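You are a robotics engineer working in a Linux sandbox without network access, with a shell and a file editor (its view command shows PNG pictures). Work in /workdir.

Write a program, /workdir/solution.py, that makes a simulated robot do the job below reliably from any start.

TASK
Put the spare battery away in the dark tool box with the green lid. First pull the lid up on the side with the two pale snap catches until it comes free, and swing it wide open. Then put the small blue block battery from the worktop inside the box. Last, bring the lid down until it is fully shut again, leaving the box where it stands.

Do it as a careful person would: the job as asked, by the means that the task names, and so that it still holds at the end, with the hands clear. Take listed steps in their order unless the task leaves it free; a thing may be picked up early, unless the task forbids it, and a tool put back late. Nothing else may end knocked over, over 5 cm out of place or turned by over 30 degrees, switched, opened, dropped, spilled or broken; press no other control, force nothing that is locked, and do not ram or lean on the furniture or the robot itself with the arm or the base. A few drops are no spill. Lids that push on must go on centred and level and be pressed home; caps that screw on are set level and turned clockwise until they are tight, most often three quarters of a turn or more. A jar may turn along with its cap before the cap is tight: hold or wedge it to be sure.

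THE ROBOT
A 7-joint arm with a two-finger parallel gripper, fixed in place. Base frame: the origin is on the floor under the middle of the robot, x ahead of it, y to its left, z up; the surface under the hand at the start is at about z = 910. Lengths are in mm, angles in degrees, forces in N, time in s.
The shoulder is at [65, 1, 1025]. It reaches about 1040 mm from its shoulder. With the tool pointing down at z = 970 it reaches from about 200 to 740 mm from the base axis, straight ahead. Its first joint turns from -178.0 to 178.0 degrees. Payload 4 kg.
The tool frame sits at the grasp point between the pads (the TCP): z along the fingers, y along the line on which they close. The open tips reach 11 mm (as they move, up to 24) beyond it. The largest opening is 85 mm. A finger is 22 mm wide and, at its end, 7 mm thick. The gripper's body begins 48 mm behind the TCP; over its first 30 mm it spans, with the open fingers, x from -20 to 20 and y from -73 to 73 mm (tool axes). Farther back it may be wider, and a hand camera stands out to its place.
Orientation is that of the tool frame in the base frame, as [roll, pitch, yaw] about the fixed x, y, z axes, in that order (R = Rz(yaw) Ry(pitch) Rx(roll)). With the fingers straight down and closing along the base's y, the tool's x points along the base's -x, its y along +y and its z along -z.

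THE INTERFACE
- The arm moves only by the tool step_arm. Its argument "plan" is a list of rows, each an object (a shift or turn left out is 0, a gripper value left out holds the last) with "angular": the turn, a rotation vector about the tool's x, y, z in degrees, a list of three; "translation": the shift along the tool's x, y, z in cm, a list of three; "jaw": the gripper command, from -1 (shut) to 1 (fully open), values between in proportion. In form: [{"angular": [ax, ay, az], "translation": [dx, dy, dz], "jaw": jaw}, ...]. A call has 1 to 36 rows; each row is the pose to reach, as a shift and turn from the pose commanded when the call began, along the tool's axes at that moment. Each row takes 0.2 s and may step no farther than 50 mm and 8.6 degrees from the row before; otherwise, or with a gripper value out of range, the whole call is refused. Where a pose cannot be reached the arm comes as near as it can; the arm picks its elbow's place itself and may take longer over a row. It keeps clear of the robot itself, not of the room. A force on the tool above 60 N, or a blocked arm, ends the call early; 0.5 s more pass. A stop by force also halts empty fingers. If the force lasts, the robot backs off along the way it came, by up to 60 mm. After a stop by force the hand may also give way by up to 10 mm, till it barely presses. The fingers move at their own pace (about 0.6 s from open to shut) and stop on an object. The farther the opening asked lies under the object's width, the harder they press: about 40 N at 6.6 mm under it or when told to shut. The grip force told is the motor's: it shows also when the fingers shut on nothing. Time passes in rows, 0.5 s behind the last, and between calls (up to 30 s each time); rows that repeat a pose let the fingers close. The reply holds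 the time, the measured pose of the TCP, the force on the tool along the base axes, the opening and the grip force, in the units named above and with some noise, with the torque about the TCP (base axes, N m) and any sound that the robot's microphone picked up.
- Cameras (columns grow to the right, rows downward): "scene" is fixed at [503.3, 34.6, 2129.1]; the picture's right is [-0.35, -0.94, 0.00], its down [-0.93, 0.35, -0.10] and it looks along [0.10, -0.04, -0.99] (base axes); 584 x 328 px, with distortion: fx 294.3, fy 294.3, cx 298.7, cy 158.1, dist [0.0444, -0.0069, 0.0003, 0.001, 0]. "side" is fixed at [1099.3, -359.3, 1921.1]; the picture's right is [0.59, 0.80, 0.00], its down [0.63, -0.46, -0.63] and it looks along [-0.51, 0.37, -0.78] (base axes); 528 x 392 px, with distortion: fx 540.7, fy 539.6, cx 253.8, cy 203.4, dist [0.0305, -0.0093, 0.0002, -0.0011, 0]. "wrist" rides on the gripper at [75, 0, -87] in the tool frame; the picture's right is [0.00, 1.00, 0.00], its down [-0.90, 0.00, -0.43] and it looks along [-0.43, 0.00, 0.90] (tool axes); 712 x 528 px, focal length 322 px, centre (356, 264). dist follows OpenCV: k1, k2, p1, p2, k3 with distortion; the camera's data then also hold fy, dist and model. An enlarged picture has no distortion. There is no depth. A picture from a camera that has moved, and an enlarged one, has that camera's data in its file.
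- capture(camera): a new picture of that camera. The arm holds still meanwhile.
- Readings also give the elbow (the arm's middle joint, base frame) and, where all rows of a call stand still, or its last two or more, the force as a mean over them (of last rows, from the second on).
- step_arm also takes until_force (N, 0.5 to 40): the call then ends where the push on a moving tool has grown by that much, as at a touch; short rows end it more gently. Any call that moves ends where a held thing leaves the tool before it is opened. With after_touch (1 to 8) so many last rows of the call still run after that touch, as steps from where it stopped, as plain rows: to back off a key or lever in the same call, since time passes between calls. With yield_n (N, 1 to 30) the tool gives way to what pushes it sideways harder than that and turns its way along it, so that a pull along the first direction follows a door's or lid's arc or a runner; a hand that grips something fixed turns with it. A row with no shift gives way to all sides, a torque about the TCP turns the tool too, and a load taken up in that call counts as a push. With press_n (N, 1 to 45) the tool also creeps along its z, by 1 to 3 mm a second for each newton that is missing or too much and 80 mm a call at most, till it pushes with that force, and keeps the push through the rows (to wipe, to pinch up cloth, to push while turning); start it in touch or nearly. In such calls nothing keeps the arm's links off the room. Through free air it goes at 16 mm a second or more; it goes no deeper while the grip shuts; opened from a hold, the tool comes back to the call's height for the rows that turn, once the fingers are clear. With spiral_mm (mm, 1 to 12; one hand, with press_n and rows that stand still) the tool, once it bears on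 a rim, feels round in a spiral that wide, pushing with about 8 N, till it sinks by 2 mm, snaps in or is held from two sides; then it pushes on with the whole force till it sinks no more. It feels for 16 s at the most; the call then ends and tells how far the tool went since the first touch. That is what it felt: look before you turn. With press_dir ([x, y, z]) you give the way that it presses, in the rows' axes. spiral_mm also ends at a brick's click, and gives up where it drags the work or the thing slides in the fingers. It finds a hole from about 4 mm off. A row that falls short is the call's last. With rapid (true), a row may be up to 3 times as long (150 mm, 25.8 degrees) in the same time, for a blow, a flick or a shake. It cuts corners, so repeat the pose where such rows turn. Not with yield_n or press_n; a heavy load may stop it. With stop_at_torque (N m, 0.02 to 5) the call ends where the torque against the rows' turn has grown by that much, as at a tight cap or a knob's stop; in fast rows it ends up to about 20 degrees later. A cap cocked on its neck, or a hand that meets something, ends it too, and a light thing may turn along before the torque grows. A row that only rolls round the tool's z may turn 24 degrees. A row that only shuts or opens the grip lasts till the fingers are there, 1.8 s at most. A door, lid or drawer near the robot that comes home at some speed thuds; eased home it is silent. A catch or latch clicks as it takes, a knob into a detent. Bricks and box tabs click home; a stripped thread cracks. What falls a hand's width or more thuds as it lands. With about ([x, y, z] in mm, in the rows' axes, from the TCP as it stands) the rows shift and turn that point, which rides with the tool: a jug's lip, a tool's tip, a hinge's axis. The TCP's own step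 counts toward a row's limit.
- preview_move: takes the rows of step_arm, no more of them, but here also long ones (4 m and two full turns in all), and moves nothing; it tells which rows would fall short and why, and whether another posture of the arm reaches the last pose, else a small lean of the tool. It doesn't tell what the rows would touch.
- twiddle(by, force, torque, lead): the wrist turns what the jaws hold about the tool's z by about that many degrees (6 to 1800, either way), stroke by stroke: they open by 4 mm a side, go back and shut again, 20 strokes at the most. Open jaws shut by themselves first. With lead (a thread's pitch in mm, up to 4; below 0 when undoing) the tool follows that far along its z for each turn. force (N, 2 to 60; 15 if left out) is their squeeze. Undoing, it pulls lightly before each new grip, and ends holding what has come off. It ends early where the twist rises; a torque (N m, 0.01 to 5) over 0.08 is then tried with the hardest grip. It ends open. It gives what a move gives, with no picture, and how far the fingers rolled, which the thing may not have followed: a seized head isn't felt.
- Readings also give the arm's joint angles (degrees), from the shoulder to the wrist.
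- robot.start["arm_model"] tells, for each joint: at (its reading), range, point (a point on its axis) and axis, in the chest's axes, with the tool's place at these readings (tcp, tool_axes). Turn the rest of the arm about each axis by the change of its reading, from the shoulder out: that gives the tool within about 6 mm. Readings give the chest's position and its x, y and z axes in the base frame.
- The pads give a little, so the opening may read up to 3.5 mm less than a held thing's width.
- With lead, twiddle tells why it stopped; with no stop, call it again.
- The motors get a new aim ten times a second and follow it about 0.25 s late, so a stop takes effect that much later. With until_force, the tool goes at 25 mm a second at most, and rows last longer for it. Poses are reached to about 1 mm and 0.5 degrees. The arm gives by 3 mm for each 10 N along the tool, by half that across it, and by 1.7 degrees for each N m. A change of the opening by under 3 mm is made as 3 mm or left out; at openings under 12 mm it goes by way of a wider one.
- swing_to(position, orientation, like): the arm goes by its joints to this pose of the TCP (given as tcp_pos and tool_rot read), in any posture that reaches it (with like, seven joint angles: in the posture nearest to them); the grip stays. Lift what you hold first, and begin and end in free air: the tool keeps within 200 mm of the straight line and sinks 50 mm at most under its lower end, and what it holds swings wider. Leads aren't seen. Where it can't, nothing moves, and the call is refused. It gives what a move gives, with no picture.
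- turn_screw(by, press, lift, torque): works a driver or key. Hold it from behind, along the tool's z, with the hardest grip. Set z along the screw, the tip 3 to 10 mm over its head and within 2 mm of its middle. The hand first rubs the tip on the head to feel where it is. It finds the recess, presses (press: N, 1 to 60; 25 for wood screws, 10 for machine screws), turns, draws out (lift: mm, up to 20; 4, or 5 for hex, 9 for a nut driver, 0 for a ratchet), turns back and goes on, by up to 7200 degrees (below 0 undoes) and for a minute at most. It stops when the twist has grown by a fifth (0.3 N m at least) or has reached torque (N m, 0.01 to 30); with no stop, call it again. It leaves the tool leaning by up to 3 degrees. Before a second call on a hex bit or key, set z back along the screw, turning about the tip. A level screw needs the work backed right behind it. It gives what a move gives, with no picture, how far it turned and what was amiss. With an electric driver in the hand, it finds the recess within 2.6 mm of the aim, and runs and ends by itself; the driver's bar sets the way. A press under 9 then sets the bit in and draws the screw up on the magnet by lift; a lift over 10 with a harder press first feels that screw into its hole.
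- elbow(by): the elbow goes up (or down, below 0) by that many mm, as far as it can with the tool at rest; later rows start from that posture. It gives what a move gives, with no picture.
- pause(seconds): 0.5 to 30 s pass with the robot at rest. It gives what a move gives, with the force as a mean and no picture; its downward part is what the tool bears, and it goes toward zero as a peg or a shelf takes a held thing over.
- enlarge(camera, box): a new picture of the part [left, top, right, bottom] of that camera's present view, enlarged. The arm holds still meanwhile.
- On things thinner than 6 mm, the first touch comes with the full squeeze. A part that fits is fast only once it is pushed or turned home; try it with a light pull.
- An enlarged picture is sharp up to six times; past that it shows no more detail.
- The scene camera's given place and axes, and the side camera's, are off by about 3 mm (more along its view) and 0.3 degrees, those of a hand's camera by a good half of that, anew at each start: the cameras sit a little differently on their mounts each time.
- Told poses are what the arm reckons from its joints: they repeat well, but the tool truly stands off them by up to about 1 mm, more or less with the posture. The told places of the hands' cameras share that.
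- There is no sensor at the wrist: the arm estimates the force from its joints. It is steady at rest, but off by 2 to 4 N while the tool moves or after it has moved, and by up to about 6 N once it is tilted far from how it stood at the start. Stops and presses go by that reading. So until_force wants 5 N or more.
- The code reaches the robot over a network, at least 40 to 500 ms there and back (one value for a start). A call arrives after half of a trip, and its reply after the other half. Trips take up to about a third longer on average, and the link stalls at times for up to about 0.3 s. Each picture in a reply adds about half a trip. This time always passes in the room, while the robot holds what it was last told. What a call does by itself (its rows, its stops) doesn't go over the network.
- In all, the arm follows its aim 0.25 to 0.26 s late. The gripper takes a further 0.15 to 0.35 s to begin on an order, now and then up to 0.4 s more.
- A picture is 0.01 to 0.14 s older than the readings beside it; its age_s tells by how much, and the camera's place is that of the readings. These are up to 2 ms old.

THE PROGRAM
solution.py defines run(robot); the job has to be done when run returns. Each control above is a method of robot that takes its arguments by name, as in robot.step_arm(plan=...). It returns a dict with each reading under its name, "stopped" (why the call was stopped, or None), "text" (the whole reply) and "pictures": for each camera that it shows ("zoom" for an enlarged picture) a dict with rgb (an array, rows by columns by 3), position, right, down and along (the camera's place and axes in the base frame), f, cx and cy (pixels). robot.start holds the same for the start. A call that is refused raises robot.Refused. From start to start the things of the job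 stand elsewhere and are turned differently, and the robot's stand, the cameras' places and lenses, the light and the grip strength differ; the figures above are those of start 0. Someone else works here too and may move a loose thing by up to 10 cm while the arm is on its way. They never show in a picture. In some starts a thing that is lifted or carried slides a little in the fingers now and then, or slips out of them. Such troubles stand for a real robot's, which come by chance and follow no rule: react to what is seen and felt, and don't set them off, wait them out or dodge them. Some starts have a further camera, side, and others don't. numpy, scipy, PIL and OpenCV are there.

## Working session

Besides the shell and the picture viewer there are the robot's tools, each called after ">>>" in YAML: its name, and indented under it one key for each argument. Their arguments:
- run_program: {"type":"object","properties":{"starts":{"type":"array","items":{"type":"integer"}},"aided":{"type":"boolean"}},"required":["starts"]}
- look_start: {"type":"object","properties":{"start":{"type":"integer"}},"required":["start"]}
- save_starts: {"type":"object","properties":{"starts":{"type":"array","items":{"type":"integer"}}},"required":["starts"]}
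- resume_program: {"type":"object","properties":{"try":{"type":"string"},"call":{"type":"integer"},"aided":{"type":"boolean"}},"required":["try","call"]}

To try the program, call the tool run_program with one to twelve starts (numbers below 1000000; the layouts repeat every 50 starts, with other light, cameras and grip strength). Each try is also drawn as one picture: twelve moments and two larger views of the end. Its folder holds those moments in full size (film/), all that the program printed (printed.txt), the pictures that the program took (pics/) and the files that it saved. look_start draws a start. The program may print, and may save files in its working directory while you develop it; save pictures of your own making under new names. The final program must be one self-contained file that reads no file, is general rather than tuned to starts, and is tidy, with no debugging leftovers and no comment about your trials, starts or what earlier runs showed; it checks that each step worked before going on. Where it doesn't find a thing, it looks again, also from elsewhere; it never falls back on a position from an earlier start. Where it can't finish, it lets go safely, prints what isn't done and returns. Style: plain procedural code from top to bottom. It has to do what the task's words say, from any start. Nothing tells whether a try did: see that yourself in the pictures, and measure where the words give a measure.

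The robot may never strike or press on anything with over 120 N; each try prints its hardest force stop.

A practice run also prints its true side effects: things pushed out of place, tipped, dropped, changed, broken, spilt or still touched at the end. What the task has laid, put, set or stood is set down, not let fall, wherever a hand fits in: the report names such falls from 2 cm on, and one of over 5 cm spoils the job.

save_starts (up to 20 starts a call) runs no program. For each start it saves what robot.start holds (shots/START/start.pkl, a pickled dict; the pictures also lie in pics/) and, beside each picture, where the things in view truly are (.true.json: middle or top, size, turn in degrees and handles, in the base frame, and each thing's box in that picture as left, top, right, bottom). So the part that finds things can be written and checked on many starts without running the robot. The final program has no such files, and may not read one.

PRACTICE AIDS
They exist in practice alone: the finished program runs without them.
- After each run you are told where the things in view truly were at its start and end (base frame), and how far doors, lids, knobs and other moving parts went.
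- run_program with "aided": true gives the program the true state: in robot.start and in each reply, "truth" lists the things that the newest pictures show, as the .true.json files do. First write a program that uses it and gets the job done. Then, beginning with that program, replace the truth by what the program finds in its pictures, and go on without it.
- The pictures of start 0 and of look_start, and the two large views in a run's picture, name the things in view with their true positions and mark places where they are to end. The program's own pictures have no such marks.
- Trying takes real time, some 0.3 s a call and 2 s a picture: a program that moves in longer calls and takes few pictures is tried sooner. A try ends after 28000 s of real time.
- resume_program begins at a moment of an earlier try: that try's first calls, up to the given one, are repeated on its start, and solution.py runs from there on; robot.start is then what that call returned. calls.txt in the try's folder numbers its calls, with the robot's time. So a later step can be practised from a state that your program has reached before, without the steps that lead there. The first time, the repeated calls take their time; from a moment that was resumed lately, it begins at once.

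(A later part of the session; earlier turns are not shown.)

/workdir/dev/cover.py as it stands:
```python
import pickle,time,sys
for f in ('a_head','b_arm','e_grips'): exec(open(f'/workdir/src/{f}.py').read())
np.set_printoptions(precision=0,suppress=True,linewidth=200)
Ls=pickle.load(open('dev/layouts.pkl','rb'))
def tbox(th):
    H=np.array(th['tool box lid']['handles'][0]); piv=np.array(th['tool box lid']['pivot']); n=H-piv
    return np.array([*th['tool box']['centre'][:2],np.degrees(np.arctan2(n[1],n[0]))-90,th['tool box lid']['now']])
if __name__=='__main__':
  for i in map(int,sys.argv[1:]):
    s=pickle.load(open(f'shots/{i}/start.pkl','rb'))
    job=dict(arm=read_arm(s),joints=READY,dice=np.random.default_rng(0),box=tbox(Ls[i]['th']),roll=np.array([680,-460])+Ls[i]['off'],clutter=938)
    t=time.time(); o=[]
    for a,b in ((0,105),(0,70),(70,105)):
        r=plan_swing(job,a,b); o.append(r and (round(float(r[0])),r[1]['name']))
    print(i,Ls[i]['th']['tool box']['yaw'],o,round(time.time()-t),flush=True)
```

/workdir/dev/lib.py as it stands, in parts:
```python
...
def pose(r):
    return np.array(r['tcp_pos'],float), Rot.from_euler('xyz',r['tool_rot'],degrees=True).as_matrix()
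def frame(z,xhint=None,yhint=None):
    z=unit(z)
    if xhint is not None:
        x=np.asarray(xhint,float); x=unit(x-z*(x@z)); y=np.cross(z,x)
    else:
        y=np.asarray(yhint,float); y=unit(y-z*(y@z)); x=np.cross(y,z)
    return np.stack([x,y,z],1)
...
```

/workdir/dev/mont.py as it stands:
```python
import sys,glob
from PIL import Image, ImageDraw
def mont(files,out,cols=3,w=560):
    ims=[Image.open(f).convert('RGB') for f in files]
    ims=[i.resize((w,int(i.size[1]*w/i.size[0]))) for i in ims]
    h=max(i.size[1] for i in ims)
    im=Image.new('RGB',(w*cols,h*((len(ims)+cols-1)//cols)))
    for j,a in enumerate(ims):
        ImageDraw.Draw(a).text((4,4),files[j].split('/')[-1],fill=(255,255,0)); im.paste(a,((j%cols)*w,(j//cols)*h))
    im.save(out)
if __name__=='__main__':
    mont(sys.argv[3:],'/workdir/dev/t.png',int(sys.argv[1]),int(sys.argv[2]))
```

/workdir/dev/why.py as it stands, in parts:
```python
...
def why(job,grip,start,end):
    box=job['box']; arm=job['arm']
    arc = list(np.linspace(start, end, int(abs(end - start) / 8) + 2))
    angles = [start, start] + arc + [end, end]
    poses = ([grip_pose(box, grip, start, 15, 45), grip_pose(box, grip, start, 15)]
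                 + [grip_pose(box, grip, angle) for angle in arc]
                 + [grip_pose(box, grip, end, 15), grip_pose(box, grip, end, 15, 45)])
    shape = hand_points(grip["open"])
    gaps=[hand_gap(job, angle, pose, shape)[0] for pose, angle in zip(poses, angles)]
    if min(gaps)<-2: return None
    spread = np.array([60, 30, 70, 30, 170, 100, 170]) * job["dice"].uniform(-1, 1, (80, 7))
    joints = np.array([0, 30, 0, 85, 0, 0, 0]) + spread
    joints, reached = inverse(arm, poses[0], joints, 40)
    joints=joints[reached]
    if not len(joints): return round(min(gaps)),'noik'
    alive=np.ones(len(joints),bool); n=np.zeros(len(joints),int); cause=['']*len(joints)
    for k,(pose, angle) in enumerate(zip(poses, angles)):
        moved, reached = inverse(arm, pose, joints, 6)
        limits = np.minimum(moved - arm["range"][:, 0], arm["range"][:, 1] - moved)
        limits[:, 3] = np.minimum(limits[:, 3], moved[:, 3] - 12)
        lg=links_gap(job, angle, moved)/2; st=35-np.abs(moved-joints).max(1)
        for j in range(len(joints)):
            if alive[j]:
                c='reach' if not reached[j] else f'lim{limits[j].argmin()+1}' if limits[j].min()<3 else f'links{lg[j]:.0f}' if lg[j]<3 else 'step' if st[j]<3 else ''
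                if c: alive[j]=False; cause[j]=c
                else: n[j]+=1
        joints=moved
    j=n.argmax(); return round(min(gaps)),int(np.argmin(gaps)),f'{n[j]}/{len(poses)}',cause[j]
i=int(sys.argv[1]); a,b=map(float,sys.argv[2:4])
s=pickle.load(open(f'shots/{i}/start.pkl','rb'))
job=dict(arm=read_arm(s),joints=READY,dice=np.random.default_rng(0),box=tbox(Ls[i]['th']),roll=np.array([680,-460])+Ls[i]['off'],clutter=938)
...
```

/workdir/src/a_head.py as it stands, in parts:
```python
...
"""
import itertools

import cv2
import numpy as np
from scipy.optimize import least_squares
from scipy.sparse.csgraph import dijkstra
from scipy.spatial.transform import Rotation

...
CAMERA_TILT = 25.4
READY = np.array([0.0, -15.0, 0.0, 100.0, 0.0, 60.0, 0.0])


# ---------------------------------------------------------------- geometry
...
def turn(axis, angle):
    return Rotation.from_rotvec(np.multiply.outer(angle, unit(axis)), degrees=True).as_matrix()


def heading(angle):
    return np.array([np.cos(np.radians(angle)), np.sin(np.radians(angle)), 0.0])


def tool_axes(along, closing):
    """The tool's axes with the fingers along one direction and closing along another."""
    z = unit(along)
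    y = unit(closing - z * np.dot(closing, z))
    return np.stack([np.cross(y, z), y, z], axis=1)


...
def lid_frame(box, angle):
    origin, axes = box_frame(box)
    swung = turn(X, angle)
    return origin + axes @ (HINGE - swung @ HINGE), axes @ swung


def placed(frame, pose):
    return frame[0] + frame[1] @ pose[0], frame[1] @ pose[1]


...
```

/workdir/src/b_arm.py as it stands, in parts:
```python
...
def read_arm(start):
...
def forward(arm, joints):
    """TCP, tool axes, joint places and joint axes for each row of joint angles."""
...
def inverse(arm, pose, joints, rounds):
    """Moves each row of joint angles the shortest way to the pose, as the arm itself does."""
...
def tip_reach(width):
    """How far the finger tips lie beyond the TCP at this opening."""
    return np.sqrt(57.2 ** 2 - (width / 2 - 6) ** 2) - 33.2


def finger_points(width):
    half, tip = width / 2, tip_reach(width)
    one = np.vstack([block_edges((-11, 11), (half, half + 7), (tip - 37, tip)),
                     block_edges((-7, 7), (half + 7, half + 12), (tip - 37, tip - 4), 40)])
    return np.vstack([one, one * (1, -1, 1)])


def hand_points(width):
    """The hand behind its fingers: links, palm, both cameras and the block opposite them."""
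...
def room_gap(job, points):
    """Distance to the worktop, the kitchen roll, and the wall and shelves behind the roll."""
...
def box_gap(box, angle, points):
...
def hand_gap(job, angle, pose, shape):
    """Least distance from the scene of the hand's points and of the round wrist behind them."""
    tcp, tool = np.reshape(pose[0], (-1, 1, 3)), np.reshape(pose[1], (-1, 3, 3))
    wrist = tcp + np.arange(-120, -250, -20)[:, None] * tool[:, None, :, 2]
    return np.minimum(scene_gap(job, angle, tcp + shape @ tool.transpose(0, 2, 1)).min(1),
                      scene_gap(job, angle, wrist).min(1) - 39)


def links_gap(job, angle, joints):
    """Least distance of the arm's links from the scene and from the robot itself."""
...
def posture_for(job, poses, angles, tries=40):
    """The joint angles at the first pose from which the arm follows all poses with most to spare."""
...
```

```bash
cd /workdir; cat > src/c_motion.py <<'EOF'
# ---------------------------------------------------------------- moving

def measured(reply):
    return np.array(reply["tcp_pos"]), Rotation.from_euler("xyz", reply["tool_rot"], degrees=True).as_matrix()


def note(job, reply, aim=None):
    """Keeps the arm's readings; without an aim, the next rows start from the measured pose."""
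    job["reply"], job["width"] = reply, reply["width"]
    job["pose"] = aim or measured(reply)
    job["joints"] = inverse(job["arm"], measured(reply), np.array([reply["joint angles"]]), 5)[0][0]


def set_opening(job, width):
    note(job, job["robot"].step_arm(plan=[{"jaw": width / 42.5 - 1}] * 3), job["pose"])
    return job["width"]


def move(job, poses, pace=20.0, **stop):
    """Takes the tool through the poses at so many mm a row; tells whether it got to the last."""
    path = [job["pose"]]
    for place, axes in poses:
        last = path[-1]
        twist = Rotation.from_matrix(last[1].T @ axes).as_rotvec(degrees=True)
        rows = int(max(np.linalg.norm(place - last[0]) / pace, np.linalg.norm(twist) / min(pace / 3.5, 8))) + 1
        path += [(last[0] + part * (place - last[0]),
                  last[1] @ Rotation.from_rotvec(part * twist, degrees=True).as_matrix())
                 for part in np.arange(1, rows + 1) / rows]
    for first in range(1, len(path), 36):
        (origin, frame), piece = path[first - 1], path[first:first + 36]
        plan = [{"translation": ((place - origin) @ frame / 10).tolist(),
                 "angular": Rotation.from_matrix(frame.T @ axes).as_rotvec(degrees=True).tolist()}
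                for place, axes in piece]
        reply = job["robot"].step_arm(plan=plan, **stop)
        if reply["stopped"] or "out of reach" in reply["text"]:
            note(job, reply)
            return False
        note(job, reply, piece[-1])
    return True


def moving_shape(job):
    shape = np.vstack([hand_points(job["width"]), finger_points(job["width"])])
    return shape if job["load"] is None else np.vstack([shape, job["load"]])


def posture_gap(job, joints, shape):
    tcp, tool, _, _ = forward(job["arm"], joints)
    angle = job["box"][3]
    return np.minimum(hand_gap(job, angle, (tcp, tool), shape), links_gap(job, angle, joints) + 15), tcp


def joint_line(start, end):
    return np.linspace(start, end, int(np.abs(end - start) @ JOINT_LEVERS / 18) + 2)


def find_route(job, goal):
    """Joint angles to pass through, with more room asked for the farther they are from both ends."""
    arm, shape = job["arm"], moving_shape(job)
    ends = np.array([job["joints"], goal])
    end_gaps, end_places = posture_gap(job, ends, shape)

    def free_part(start, end):
        line = joint_line(start, end)
        gaps, places = posture_gap(job, line, shape)
        needed = (end_gaps - 2 + 0.1 * np.linalg.norm(places[:, None] - end_places, axis=2)).min(1).clip(max=30)
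        count = np.argmin(np.append(gaps[1:] >= needed[1:], False))
        return line[count], count == len(line) - 1

    def grow(tree, aim):
        branch = min(tree, key=lambda branch: np.abs(branch[-1] - aim) @ JOINT_LEVERS)
        reached, whole = free_part(branch[-1], aim)
        tree.append(branch + [reached])
        return whole

    trees = [[ends[0]]], [[ends[1]]]
    for attempt in range(600):
        one, other = trees if attempt % 2 else trees[::-1]
        if attempt:
            middle = ends[0] + job["dice"].uniform(-0.3, 1.3, None).__float__() * (ends[1] - ends[0])
            grow(one, np.clip(middle + job["dice"].normal(0, 12 + attempt / 8, 7), *(arm["range"] + (4, -4)).T))
        if grow(other, one[-1][-1]):
            route = trees[0][-1] + trees[1][-1][::-1][1:]
            short = [0]
            while short[-1] < len(route) - 1:
                short.append(next(i for i in range(len(route) - 1, short[-1], -1)
                                  if i == short[-1] + 1 or free_part(route[short[-1]], route[i])[1]))
            return [route[i] for i in short]
    return None


def swing(job, joints):
    tcp, tool, _, _ = forward(job["arm"], joints[None])
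    with warnings.catch_warnings():
        warnings.simplefilter("ignore")
        angles = Rotation.from_matrix(tool[0]).as_euler("xyz", degrees=True)
    try:
        reply = job["robot"].swing_to(position=tcp[0].tolist(), orientation=angles.tolist(), like=joints.tolist())
    except job["robot"].Refused:
        return False
    note(job, reply, None if reply["stopped"] else (tcp[0], tool[0]))
    return not reply["stopped"] and np.abs(job["joints"] - joints).max() < 12


def travel(job, goal):
    """Goes to the joint angles round everything known, in swings short enough to keep to the route."""
    for _ in range(4):
        route = find_route(job, goal)
        if route is None:
            return False
        stops = [joints for start, end in zip(route, route[1:])
                 for joints in np.linspace(start, end, int(np.abs(end - start) @ JOINT_LEVERS / 450) + 2)[1:]]
        if all(swing(job, joints) for joints in stops):
            return True
    return False


EOF
python - <<'EOF'
import re
p='/workdir/src/a_head.py'; s=open(p).read()
s=s.replace("import itertools\n","import itertools\nimport warnings\n").replace("from scipy.sparse.csgraph import dijkstra\n","")
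s=s.replace("READY = np.array([0.0, -15.0, 0.0, 100.0, 0.0, 60.0, 0.0])\n","READY = np.array([0.0, -15.0, 0.0, 100.0, 0.0, 60.0, 0.0])\nJOINT_LEVERS = np.array([11.0, 11.0, 8.0, 8.0, 4.5, 4.5, 2.0])   # mm the hand moves for a degree of each\n")
open(p,'w').write(s)
p='/workdir/src/c_motion.py'; s=open(p).read()
s=s.replace('job["dice"].uniform(-0.3, 1.3, None).__float__()','np.clip(job["dice"].uniform(-0.5, 1.5), 0, 1)')
open(p,'w').write(s)
EOF
python dev/mont.py 3 640 runs/011_start26/pics/*zoom.png runs/006_start9/pics/*zoom.png
```

```text
(no output)
```

View /workdir/dev/t.png

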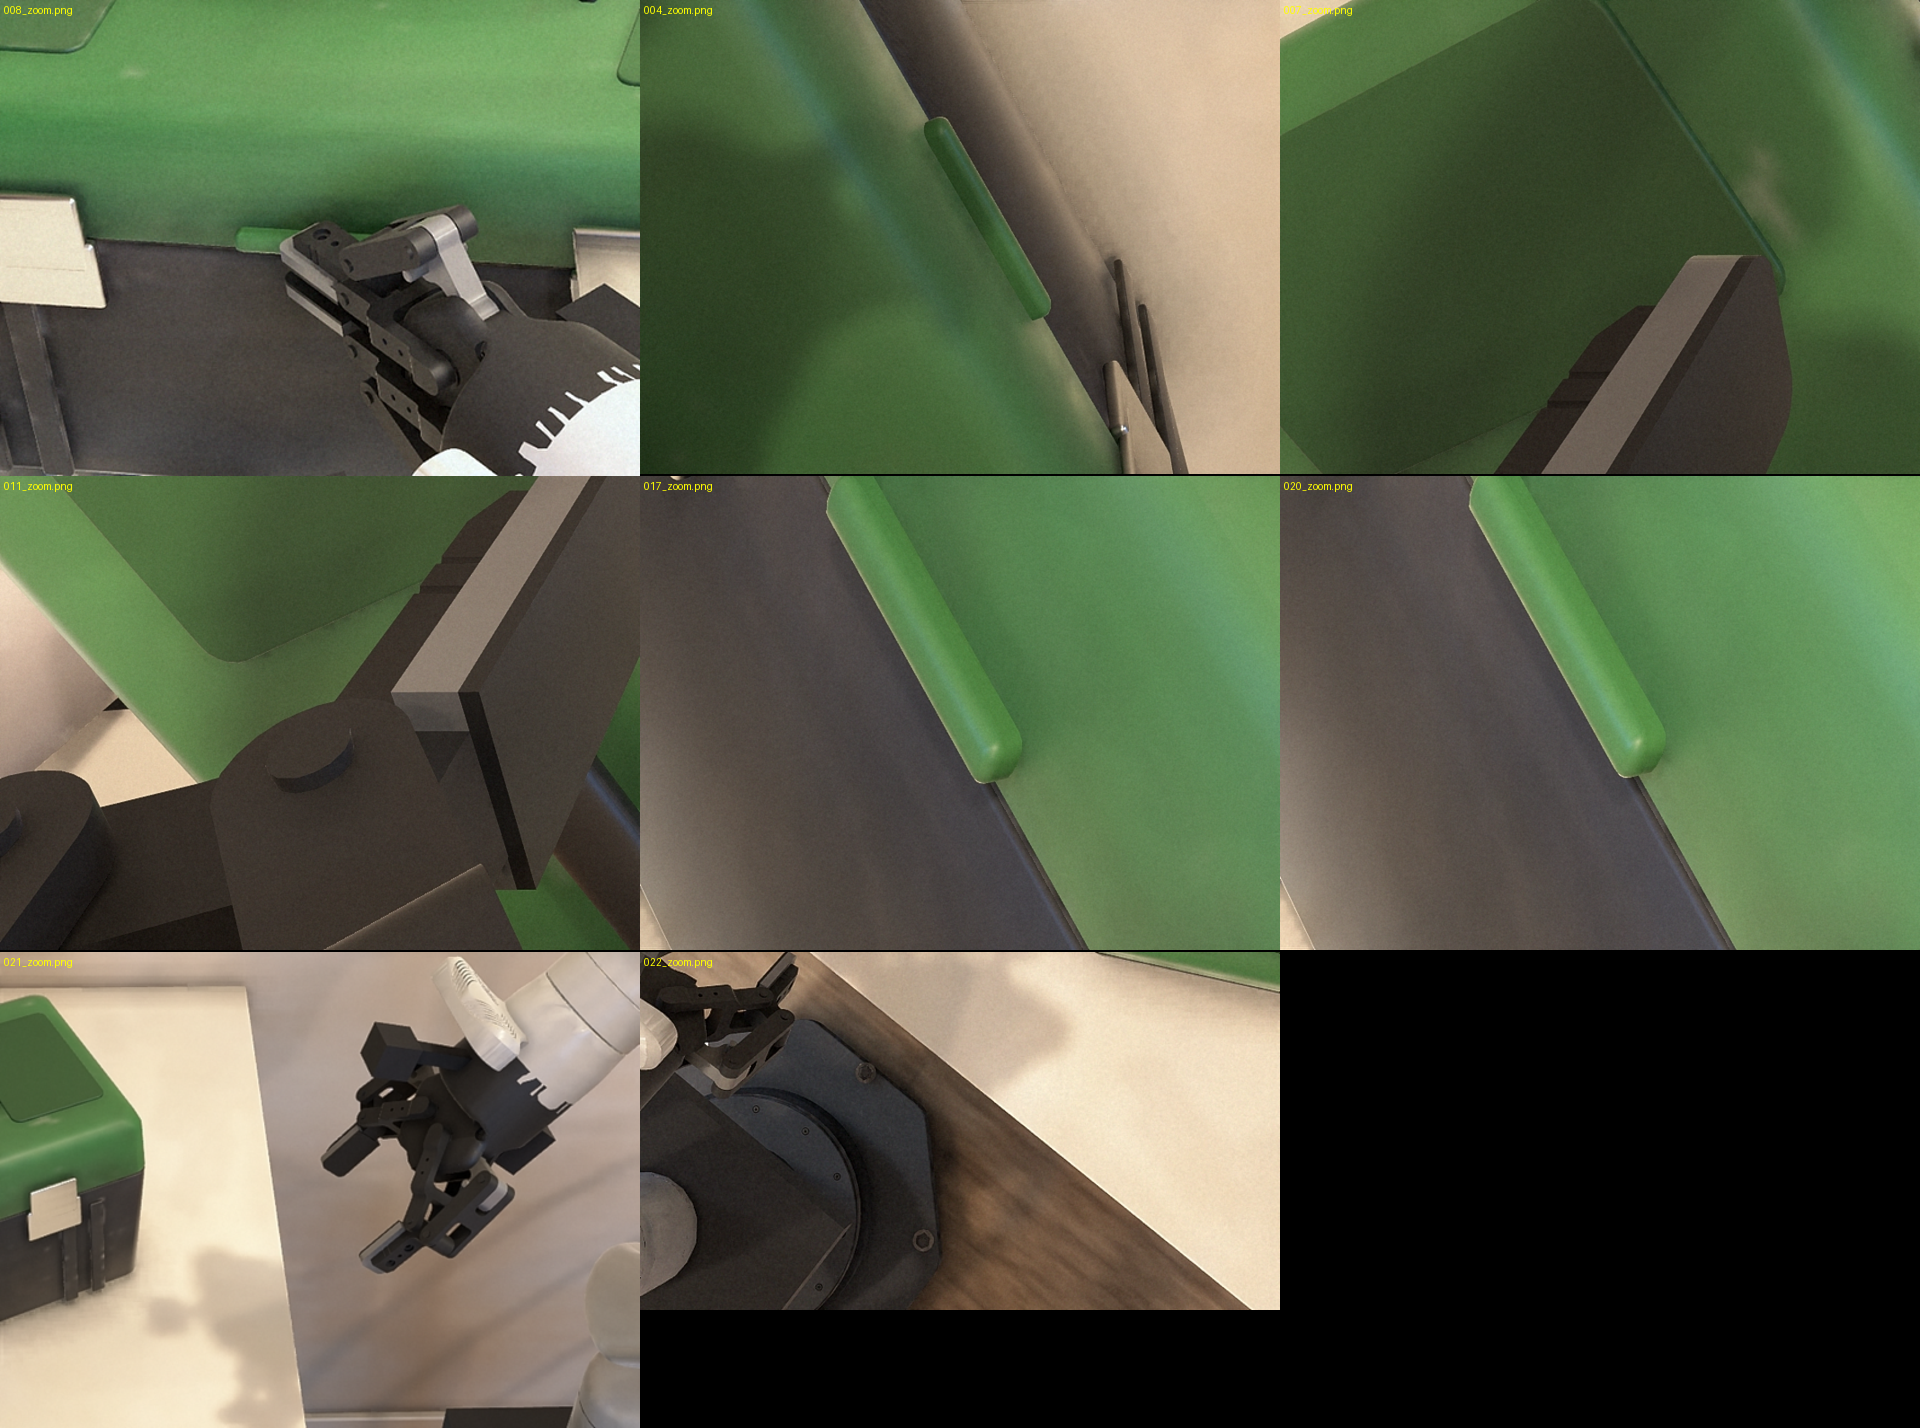

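```bash
cd /workdir; cat > src/e_grips.py <<'EOF'
# ---------------------------------------------------------------- ways to hold the lid

def lip_grip(side, slant, dip, flip, shift):
    """A pinch across the lip, the tool slanted along the box; a dipped tool takes the lip's near end."""
    dipped = turn(Y, side * dip)
    axes = dipped @ tool_axes(heading(side * slant - 90), flip * Z)
    width = (LIP_THICK + 6 * np.sin(np.radians(dip))) / np.cos(np.radians(dip))
    under = np.array([side * shift, FACE, LIP_Z - LIP_THICK / 2])
    corner = tip_reach(width) * axes[:, 2] - 11 * np.sign(axes[1, 0]) * axes[:, 0]
    return {"name": (side * slant, dip, flip, shift),
            "pose": (under + dipped @ (6 * side, 0, width / 2) - corner, axes), "out": 13 * Y, "lowest": 0,
            "width": width, "open": width + 15 / np.cos(np.radians(dip)),
            "cost": 10 + dip / 10 + abs(slant - 76) / 4 if dip else abs(slant - 40) / 10 + abs(shift + 6) / 10}


def edge_grip(side, slant, flip, inset):
    """The whole depth of the lid between the pads, at its catch side or the corner next to it."""
    axes = tool_axes(heading(side * slant - 90), flip * Z)
    depth = LID_TOP - RIM
    tips = np.array([-side * (170 - inset), 74, RIM + depth / 2])
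    return {"name": ("edge", side * slant, flip, inset), "pose": (tips - tip_reach(depth) * axes[:, 2], axes),
            "out": -55 * axes[:, 2], "lowest": 30, "width": depth, "open": 85,
            "cost": 5 + abs(slant - 70) / 15}


def lid_grips():
    both = (1, -1)
    grips = [lip_grip(side, slant, 0, flip, shift) for side, slant, flip, shift in
             itertools.product(both, (15, 25, 33, 40, 45, 50, 55, 60, 64), both, (-6, -26, 14))]
    grips += [lip_grip(side, slant, dip, flip, -LIP_HALF) for side, slant, dip, flip in
              itertools.product(both, (68, 72, 76, 80, 84), (20, 28, 35, 42, 50, 56, 62), both)]
    grips += [edge_grip(side, slant, flip, 0) for side, slant, flip in
              itertools.product(both, (0, 25, 50, 70, 90, 110), both)]
    return sorted(grips, key=lambda grip: grip["cost"])


def grip_pose(box, grip, angle, out=0.0):
    """The tool's pose in this grip, or that share of its way out of it."""
    place, axes = grip["pose"]
    return placed(lid_frame(box, angle), (place + out * grip["out"], axes))


def widest_angle(job):
    """How far the lid opens before it meets its stop or the kitchen roll."""
    rings = np.array([[*job["roll"], 0] + radius * heading(around) + z * Z for around in range(0, 360, 10)
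                      for radius, z in ((ROLL_RADIUS, ROLL_TOP), (ROLL_RADIUS, ROLL_TOP - 25), (12, POLE_TOP))])
    return next((angle for angle in np.arange(BALANCE, WIDE) if box_gap(job["box"], angle, rings).min() < 0), WIDE)


def plan_swing(job, start, end):
    """The best grip that takes the lid from one angle to another, with the posture to begin in."""
    box, best = job["box"], None
    arc = list(np.linspace(start, end, int(abs(end - start) / 8) + 2))
    angles = [start] + arc + [end]
    for grip in lid_grips():
        if best and best[0] > 20 - grip["cost"]:
            break
        if min(start, end) < grip["lowest"]:
            continue
        poses = [grip_pose(box, grip, angle, i in (0, len(angles) - 1)) for i, angle in enumerate(angles)]
        shape = hand_points(grip["open"])
        gap = min(hand_gap(job, angle, pose, shape)[0] for pose, angle in zip(poses, angles))
        if gap < 1:
            continue
        joints, spare = posture_for(job, poses, angles)
        score = min(spare, 12) + min(gap, 8) - grip["cost"]
        if joints is not None and (not best or score > best[0]):
            best = score, grip, joints
    return best


EOF
sed -i 's/for a,b in ((0,105),(0,70),(70,105)):/W=widest_angle(job)-2\n    for a,b in ((0,W),(0,70),(70,W)):/; s/,o,round(time/,W,o,round(time/' dev/cover.py
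(python dev/cover.py $(seq 0 2 29) > /tmp/c1 &  python dev/cover.py $(seq 1 2 29) > /tmp/c2; wait); sort -n /tmp/c1 /tmp/c2
```

```text
0 -13.0 103.0 [(19, (-50, 0, -1, -6)), (20, (-40, 0, 1, -6)), (19, (-50, 0, -1, -6))] 1
1 16.0 103.0 [(17, (-60, 0, -1, -6)), (17, (-60, 0, -1, -6)), (20, (-45, 0, 1, -6))] 2
2 5.0 103.0 [(6, (-72, 35, 1, -35.0)), (6, (-72, 35, 1, -35.0)), (20, (-40, 0, 1, -6))] 3
3 135.0 103.0 [(17, (45, 0, 1, -6)), (20, (45, 0, 1, -6)), (20, (40, 0, 1, -6))] 2
4 -100.0 87.0 [(1, (-64, 0, -1, -26)), (13, (25, 0, -1, -6)), (18, (-55, 0, -1, -6))] 9
5 -27.0 103.0 [(18, (-55, 0, -1, -6)), (20, (-40, 0, 1, -6)), (18, (-55, 0, -1, -6))] 1
6 152.0 103.0 [(18, (55, 0, 1, -6)), (18, (55, 0, 1, -6)), (20, (45, 0, 1, -6))] 1
7 -167.0 103.0 [None, (20, (45, 0, 1, -6)), (15, ('edge', 70, 1, 0))] 6
8 -12.0 103.0 [(18, (-55, 0, -1, -6)), (18, (-55, 0, -1, -6)), (20, (-40, 0, 1, -6))] 1
9 -154.0 103.0 [None, (18, (25, 0, 1, -6)), (1, (64, 0, 1, -26))] 8
10 -85.0 103.0 [None, (14, (15, 0, -1, -6)), (14, ('edge', -90, 1, 0))] 12
11 164.0 94.0 [(20, (40, 0, 1, -6)), (20, (40, 0, 1, -6)), (20, (40, 0, 1, -6))] 0
12 5.0 103.0 [(20, (-40, 0, 1, -6)), (20, (-40, 0, 1, -6)), (20, (-40, 0, 1, -6))] 0
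13 -176.0 103.0 [(18, (55, 0, 1, -6)), (20, (40, 0, 1, -6)), (18, (55, 0, 1, -6))] 1
14 8.0 103.0 [(18, (-55, 0, -1, -6)), (19, (-50, 0, -1, -6)), (20, (-40, 0, 1, -6))] 1
15 -1.0 103.0 [(6, (-72, 35, 1, -35.0)), (6, (-72, 35, 1, -35.0)), (18, (-55, 0, -1, -6))] 3
16 156.0 103.0 [(20, (45, 0, 1, -6)), (20, (45, 0, 1, -6)), (20, (40, 0, 1, -6))] 0
17 -150.0 103.0 [None, (20, (40, 0, 1, -6)), None] 7
18 12.0 103.0 [None, None, (18, (-55, 0, -1, -6))] 4
19 -1.0 103.0 [(20, (-40, 0, -1, -6)), (20, (-40, 0, 1, -6)), (20, (-40, 0, 1, -6))] 0
20 31.0 103.0 [(6, (-72, 35, 1, -35.0)), (6, (-72, 35, 1, -35.0)), (20, (-45, 0, 1, -6))] 4
21 165.0 103.0 [(20, (40, 0, -1, -6)), (20, (40, 0, -1, -6)), (20, (40, 0, 1, -6))] 0
22 17.0 103.0 [None, None, (20, (-45, 0, 1, -6))] 5
23 -175.0 103.0 [(18, (60, 0, 1, -6)), (20, (40, 0, 1, -6)), (18, (60, 0, 1, -6))] 2
24 -15.0 103.0 [(20, (-40, 0, 1, -6)), (20, (-40, 0, 1, -6)), (20, (-40, 0, 1, -6))] 0
25 -5.0 103.0 [(18, (-60, 0, -1, -6)), (18, (-60, 0, -1, -6)), (20, (-40, 0, 1, -6))] 1
26 165.0 91.0 [(20, (40, 0, 1, -6)), (20, (40, 0, 1, -6)), (20, (40, 0, 1, -6))] 0
27 180.0 103.0 [(19, (50, 0, 1, -6)), (20, (40, 0, 1, -6)), (19, (50, 0, 1, -6))] 1
28 10.0 103.0 [(12, (-64, 0, -1, 14)), (12, (-64, 0, -1, 14)), (20, (-40, 0, 1, -6))] 2
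29 23.0 103.0 [(6, (-72, 35, 1, -35.0)), (6, (-72, 35, 1, -35.0)), (20, (-40, 0, 1, -6))] 3
```

```bash
cd /workdir; cat > dev/why2.py <<'EOF'
import sys
src=open('dev/why.py').read().split("i=int(sys.argv[1])")[0]
src=src.replace("angles = [start, start] + arc + [end, end]","angles=[start]+arc+[end]")
import re
a=src.index("    poses = (["); b=src.index("    shape =")
src=src[:a]+"    poses = [grip_pose(box, grip, angle, i in (0, len(angles) - 1)) for i, angle in enumerate(angles)]\n"+src[b:]
src=src.replace("if min(gaps)<-2: return None","if min(gaps)<-25: return None")
exec(src)
i=int(sys.argv[1]); a,b=map(float,sys.argv[2:4])
s=pickle.load(open(f'shots/{i}/start.pkl','rb'))
job=dict(arm=read_arm(s),joints=READY,dice=np.random.default_rng(0),box=tbox(Ls[i]['th']),roll=np.array([680,-460])+Ls[i]['off'],clutter=938)
both=(1,-1)
if a==0: grips=[lip_grip(side, slant, dip, flip, -35) for side, slant, dip, flip in itertools.product((-1,), (72,76,80,84,88), (35,42, 50,56,62,68), both)]
else: grips=[edge_grip(side, slant, flip, 0) for side, slant, flip in itertools.product(both, (0, 25, 50, 70, 90, 110), both)]
for g in grips:
    r=why(job,g,a,b)
    if r: print(g['name'],r)
EOF
python dev/why2.py 18 0 70; echo;  python dev/why2.py 22 0 70; echo; python dev/why2.py 17 70 103
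```

```text
(-72, 50, 1, -35) (-21, 'noik')
(-72, 56, 1, -35) (-11, 'noik')
(-72, 62, 1, -35) (1, 'noik')
(-72, 68, 1, -35) (9, 'noik')
(-72, 68, -1, -35) (-17, 'noik')
(-76, 35, 1, -35) (-13, 0, '0/12', 'links-2')
(-76, 42, 1, -35) (-15, 0, '0/12', 'lim4')
(-76, 50, 1, -35) (-10, 'noik')
(-76, 56, 1, -35) (-1, 'noik')
(-76, 62, 1, -35) (6, 'noik')
(-76, 68, 1, -35) (6, 'noik')
(-76, 68, -1, -35) (-17, 'noik')
(-80, 35, 1, -35) (-7, 0, '12/12', '')
(-80, 42, 1, -35) (-4, 0, '12/12', '')
(-80, 50, 1, -35) (2, 'noik')
(-80, 56, 1, -35) (2, 'noik')
(-80, 62, 1, -35) (4, 'noik')
(-80, 62, -1, -35) (-20, 'noik')
(-80, 68, 1, -35) (3, 'noik')
(-80, 68, -1, -35) (-10, 'noik')
(-84, 35, 1, -35) (-4, 6, '12/12', '')
(-84, 42, 1, -35) (-2, 10, '12/12', '')
(-84, 50, 1, -35) (-2, 10, '0/12', 'lim4')
(-84, 50, -1, -35) (-24, 0, '0/12', 'lim4')
(-84, 56, 1, -35) (-1, 'noik')
(-84, 56, -1, -35) (-24, 'noik')
(-84, 62, 1, -35) (3, 'noik')
(-84, 62, -1, -35) (-13, 'noik')
(-84, 68, 1, -35) (2, 'noik')
(-84, 68, -1, -35) (-3, 'noik')
(-88, 35, 1, -35) (-6, 5, '12/12', '')
(-88, 42, 1, -35) (-5, 10, '12/12', '')
(-88, 50, 1, -35) (-5, 2, '12/12', '')
(-88, 50, -1, -35) (-18, 0, '12/12', '')
(-88, 56, 1, -35) (-4, 'noik')
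(-88, 56, -1, -35) (-14, 'noik')
(-88, 62, 1, -35) (0, 'noik')
(-88, 62, -1, -35) (-7, 'noik')
(-88, 68, 1, -35) (0, 'noik')
(-88, 68, -1, -35) (0, 'noik')

(-76, 35, 1, -35) (-22, 0, '12/12', '')
(-80, 35, 1, -35) (-14, 0, '12/12', '')
(-80, 42, 1, -35) (-18, 0, '12/12', '')
(-80, 50, 1, -35) (-22, 0, '12/12', '')
(-80, 56, 1, -35) (-23, 'noik')
(-80, 62, 1, -35) (-21, 'noik')
(-80, 68, 1, -35) (-24, 'noik')
(-84, 35, 1, -35) (-6, 0, '12/12', '')
(-84, 42, 1, -35) (-11, 0, '12/12', '')
(-84, 50, 1, -35) (-14, 0, '12/12', '')
(-84, 56, 1, -35) (-16, 0, '12/12', '')
(-84, 62, 1, -35) (-15, 'noik')
(-84, 68, 1, -35) (-16, 'noik')
(-88, 35, 1, -35) (-6, 4, '12/12', '')
(-88, 42, 1, -35) (-5, 10, '12/12', '')
(-88, 50, 1, -35) (-7, 0, '12/12', '')
(-88, 56, 1, -35) (-8, 0, '12/12', '')
(-88, 62, 1, -35) (-8, 0, '0/12', 'lim4')
(-88, 68, 1, -35) (-8, 'noik')

('edge', 0, 1, 0) (-2, 'noik')
('edge', 0, -1, 0) (-2, 'noik')
('edge', 25, 1, 0) (6, 6, '3/8', 'reach')
('edge', 25, -1, 0) (6, 6, '3/8', 'reach')
('edge', 50, 1, 0) (-19, 7, '5/8', 'reach')
('edge', 50, -1, 0) (-19, 7, '5/8', 'reach')
('edge', 90, 1, 0) (-17, 7, '4/8', 'links-4')
('edge', 90, -1, 0) (-17, 7, '4/8', 'links-4')
('edge', 110, 1, 0) (-1, 6, '0/8', 'lim6')
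('edge', 110, -1, 0) (-1, 6, '0/8', 'lim6')
('edge', 0, -1, 0) (-5, 'noik')
```

```bash
cd /workdir; cat > /tmp/w.py <<'EOF'
import sys; sys.argv=['x']
exec(open('dev/cover.py').read().split("if __name__")[0])
i=17
s=pickle.load(open(f'shots/{i}/start.pkl','rb'))
job=dict(arm=read_arm(s),joints=READY,dice=np.random.default_rng(0),box=tbox(Ls[i]['th']),roll=np.array([680,-460])+Ls[i]['off'],clutter=938)
print(job['box'],job['roll'])
for sl in (50,70,90):
  for fl in (1,-1):
    g=edge_grip(1,sl,fl,0)
    for ang,out in ((103,0),(103,1),(90,1)):
        p,R=grip_pose(job['box'],g,ang,out); sh=hand_points(85); P=p+sh@R.T
        rg=room_gap(job,P); bg=box_gap(job['box'],ang,P)
        w=p+np.arange(-120,-250,-20)[:,None]*R[:,2]
        print(sl,fl,ang,out,p,'room',rg.min().round(),P[rg.argmin()],sh[rg.argmin()],'box',bg.min().round(),sh[bg.argmin()],'wrist',(room_gap(job,w)-39).round())
EOF
python /tmp/w.py
```

```text
[ 741. -114.   30.   -0.] [ 730 -410]
50 1 103 0 [ 668. -358. 1216.] room 29.0 [ 689. -433. 1233.] [ 13.  70. -36.] box 32.0 [ 18. -50. -37.] wrist [70. 60. 49. 39. 29. 19.  9.]
50 1 103 1 [ 635. -386. 1251.] room 27.0 [ 594. -501. 1380.] [  50.   47. -164.] box 76.0 [ 18. -50. -37.] wrist [ 42.  32.  21.  11.   1.  -9. -19.]
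50 1 90 1 [ 610. -342. 1262.] room 91.0 [ 577. -437. 1309.] [-13.  66. -88.] box 76.0 [ 18. -50. -37.] wrist [101.  93.  85.  78.  70.  62.  55.]
50 -1 103 0 [ 668. -358. 1216.] room 29.0 [ 689. -433. 1233.] [-13. -70. -36.] box 32.0 [-18.  50. -37.] wrist [70. 60. 49. 39. 29. 19.  9.]
50 -1 103 1 [ 635. -386. 1251.] room 5.0 [ 511. -523. 1285.] [  78.  -47. -164.] box 76.0 [-18.  50. -37.] wrist [ 42.  32.  21.  11.   1.  -9. -19.]
50 -1 90 1 [ 610. -342. 1262.] room 57.0 [ 481. -471. 1308.] [  78.  -47. -164.] box 76.0 [-18.  50. -37.] wrist [101.  93.  85.  78.  70.  62.  55.]
70 1 103 0 [ 664. -359. 1210.] room 34.0 [ 665. -437. 1195.] [-13.  70. -36.] box 31.0 [ 18. -50. -37.] wrist [66. 55. 44. 34. 23. 12.  1.]
70 1 103 1 [ 621. -388. 1229.] room 11.0 [ 549. -517. 1344.] [  78.   47. -164.] box 78.0 [ 18. -50. -37.] wrist [ 36.  25.  15.   4.  -7. -17. -28.]
70 1 90 1 [ 599. -349. 1240.] room 70.0 [ 504. -458. 1343.] [  50.   47. -164.] box 78.0 [ 18. -50. -37.] wrist [84. 74. 65. 55. 46. 37. 27.]
70 -1 103 0 [ 664. -359. 1210.] room 34.0 [ 665. -437. 1195.] [ 13. -70. -36.] box 31.0 [-18.  50. -37.] wrist [66. 55. 44. 34. 23. 12.  1.]
70 -1 103 1 [ 621. -388. 1229.] room 13.0 [ 497. -515. 1227.] [  50.  -47. -164.] box 78.0 [-18.  50. -37.] wrist [ 36.  25.  15.   4.  -7. -17. -28.]
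70 -1 90 1 [ 599. -349. 1240.] room 48.0 [ 466. -480. 1223.] [  78.  -47. -164.] box 78.0 [-18.  50. -37.] wrist [84. 74. 65. 55. 46. 37. 27.]
90 1 103 0 [ 662. -358. 1204.] room 15.0 [ 663. -432. 1175.] [-13.  70. -36.] box 37.0 [ 18. -50. -37.] wrist [71. 61. 51. 41. 31. 21. 11.]
90 1 103 1 [ 615. -386. 1204.] room 5.0 [ 504. -523. 1269.] [  78.   47. -164.] box 86.0 [-18. -50. -37.] wrist [ 43.  33.  23.  13.   3.  -7. -17.]
90 1 90 1 [ 595. -351. 1214.] room 54.0 [ 476. -474. 1264.] [  50.   47. -164.] box 86.0 [ 18. -50. -37.] wrist [78. 68. 58. 48. 38. 28. 18.]
90 -1 103 0 [ 662. -358. 1204.] room 15.0 [ 663. -432. 1175.] [ 13. -70. -36.] box 37.0 [-18.  50. -37.] wrist [71. 61. 51. 41. 31. 21. 11.]
90 -1 103 1 [ 615. -386. 1204.] room 30.0 [ 490. -498. 1144.] [  50.  -47. -164.] box 86.0 [ 18.  50. -37.] wrist [ 43.  33.  23.  13.   3.  -7. -17.]
90 -1 90 1 [ 595. -351. 1214.] room 54.0 [ 476. -474. 1164.] [  50.  -47. -164.] box 86.0 [ 18.  50. -37.] wrist [78. 68. 58. 48. 38. 28. 18.]
```

```bash
cd /workdir; cat > /tmp/w.py <<'EOF'
import sys; sys.argv=['x']
exec(open('dev/cover.py').read().split("if __name__")[0])
np.set_printoptions(precision=2)
for i in range(30):
    s=pickle.load(open(f'shots/{i}/start.pkl','rb')); w=s['pictures']['wrist']
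    R=Rotation.from_euler('xyz',s['tool_rot'],degrees=True).as_matrix()
    print(i,(np.array(w['position'])-s['tcp_pos'])@R,np.array(w['along'])@R,np.array(w['right'])@R,w['f'],w['cx'],w['cy'],w['rgb'].shape,'dist' in w, s['pictures'].keys())
EOF
python /tmp/w.py; python dev/mont.py 5 390 $(for i in $(seq 0 19); do ls shots/$i/pics/*wrist.png; done)
```

```text
0 [ 74.6  -0.8 -86.6] [-0.43 -0.    0.9 ] [-0.  1. -0.] 322.4 356.0 264.0 (528, 712, 3) False dict_keys(['scene', 'wrist', 'side'])
1 [ 74.7  -1.  -86.8] [-0.43  0.    0.9 ] [-0.  1. -0.] 322.4 356.0 264.0 (528, 712, 3) False dict_keys(['scene', 'wrist', 'side'])
2 [ 73.9  -0.3 -86.8] [-0.43  0.    0.9 ] [0. 1. 0.] 322.4 356.0 264.0 (528, 712, 3) False dict_keys(['scene', 'wrist', 'side'])
3 [ 73.9    0.88 -86.5 ] [-0.43  0.    0.9 ] [-0.  1. -0.] 322.4 356.0 264.0 (528, 712, 3) False dict_keys(['scene', 'wrist', 'side'])
4 [ 74.6  -0.9 -86.6] [-0.43  0.    0.9 ] [-0.  1. -0.] 322.4 356.0 264.0 (528, 712, 3) False dict_keys(['scene', 'wrist', 'side'])
5 [ 76.   -1.  -86.6] [-0.43  0.    0.9 ] [ 0.  1. -0.] 322.4 356.0 264.0 (528, 712, 3) False dict_keys(['scene', 'wrist', 'side'])
6 [ 76.3  -0.5 -86.9] [-0.43 -0.    0.9 ] [-0.  1.  0.] 322.4 356.0 264.0 (528, 712, 3) False dict_keys(['scene', 'wrist', 'side'])
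7 [ 76.35  -1.   -86.53] [-0.43 -0.    0.9 ] [0. 1. 0.] 322.4 356.0 264.0 (528, 712, 3) False dict_keys(['scene', 'wrist', 'side'])
8 [ 73.9   0.  -86.8] [-0.43  0.    0.9 ] [-0.  1. -0.] 322.4 356.0 264.0 (528, 712, 3) False dict_keys(['scene', 'wrist', 'side'])
9 [ 75.1   1.3 -86.6] [-0.43 -0.    0.9 ] [-0.  1.  0.] 322.4 356.0 264.0 (528, 712, 3) False dict_keys(['scene', 'wrist', 'side'])
10 [ 76.2  -0.8 -86.5] [-0.43  0.    0.9 ] [0. 1. 0.] 322.4 356.0 264.0 (528, 712, 3) False dict_keys(['scene', 'wrist', 'side'])
11 [ 75.4   1.  -86.6] [-0.43  0.    0.9 ] [-0.  1. -0.] 322.4 356.0 264.0 (528, 712, 3) False dict_keys(['scene', 'wrist', 'side'])
12 [ 75.   -1.3 -86.7] [-0.43 -0.    0.9 ] [-0.  1.  0.] 322.4 356.0 264.0 (528, 712, 3) False dict_keys(['scene', 'wrist', 'side'])
13 [ 74.3   0.2 -87.1] [-0.43 -0.    0.9 ] [-0.  1.  0.] 322.4 356.0 264.0 (528, 712, 3) False dict_keys(['scene', 'wrist', 'side'])
14 [ 74.05   0.2  -86.37] [-0.43  0.    0.9 ] [ 0.  1. -0.] 322.4 356.0 264.0 (528, 712, 3) False dict_keys(['scene', 'wrist', 'side'])
15 [ 73.9   0.7 -86.7] [-0.43  0.    0.9 ] [-0.  1. -0.] 322.4 356.0 264.0 (528, 712, 3) False dict_keys(['scene', 'wrist', 'side'])
16 [ 75.3    1.23 -86.4 ] [-0.43  0.    0.9 ] [-0.  1. -0.] 322.4 356.0 264.0 (528, 712, 3) False dict_keys(['scene', 'wrist', 'side'])
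17 [ 74.95  -1.25 -86.7 ] [-0.43  0.    0.9 ] [-0.  1. -0.] 322.4 356.0 264.0 (528, 712, 3) False dict_keys(['scene', 'wrist', 'side'])
18 [ 76.2   -0.43 -86.7 ] [-0.43 -0.    0.9 ] [-0.  1.  0.] 322.4 356.0 264.0 (528, 712, 3) False dict_keys(['scene', 'wrist', 'side'])
19 [ 73.85   0.35 -86.47] [-0.43 -0.    0.9 ] [-0.  1.  0.] 322.4 356.0 264.0 (528, 712, 3) False dict_keys(['scene', 'wrist', 'side'])
20 [ 76.    0.1 -86.7] [-0.43  0.    0.9 ] [-0.  1. -0.] 322.4 356.0 264.0 (528, 712, 3) False dict_keys(['scene', 'wrist', 'side'])
21 [ 73.65  -0.7  -86.73] [-0.43  0.    0.9 ] [ 0.  1. -0.] 322.4 356.0 264.0 (528, 712, 3) False dict_keys(['scene', 'wrist', 'side'])
22 [ 75.1   1.3 -86.6] [-0.43  0.    0.9 ] [-0.  1. -0.] 322.4 356.0 264.0 (528, 712, 3) False dict_keys(['scene', 'wrist', 'side'])
23 [ 75.8  -1.2 -86.5] [-0.43 -0.    0.9 ] [-0.  1.  0.] 322.4 356.0 264.0 (528, 712, 3) False dict_keys(['scene', 'wrist', 'side'])
24 [ 75.9    0.83 -86.5 ] [-0.43 -0.    0.9 ] [-0.  1.  0.] 322.4 356.0 264.0 (528, 712, 3) False dict_keys(['scene', 'wrist', 'side'])
25 [ 73.3  -0.2 -86.7] [-0.43  0.    0.9 ] [-0.  1. -0.] 322.4 356.0 264.0 (528, 712, 3) False dict_keys(['scene', 'wrist', 'side'])
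26 [ 76.2   0.6 -86.3] [-0.43 -0.    0.9 ] [0. 1. 0.] 322.4 356.0 264.0 (528, 712, 3) False dict_keys(['scene', 'wrist', 'side'])
27 [ 74.25  -0.06 -86.93] [-0.43 -0.    0.9 ] [-0.  1. -0.] 322.4 356.0 264.0 (528, 712, 3) False dict_keys(['scene', 'wrist', 'side'])
28 [ 75.8  -0.8 -86.6] [-0.43 -0.    0.9 ] [0. 1. 0.] 322.4 356.0 264.0 (528, 712, 3) False dict_keys(['scene', 'wrist', 'side'])
29 [ 75.4   -0.77 -86.7 ] [-0.43 -0.    0.9 ] [0. 1. 0.] 322.4 356.0 264.0 (528, 712, 3) False dict_keys(['scene', 'wrist', 'side'])
```

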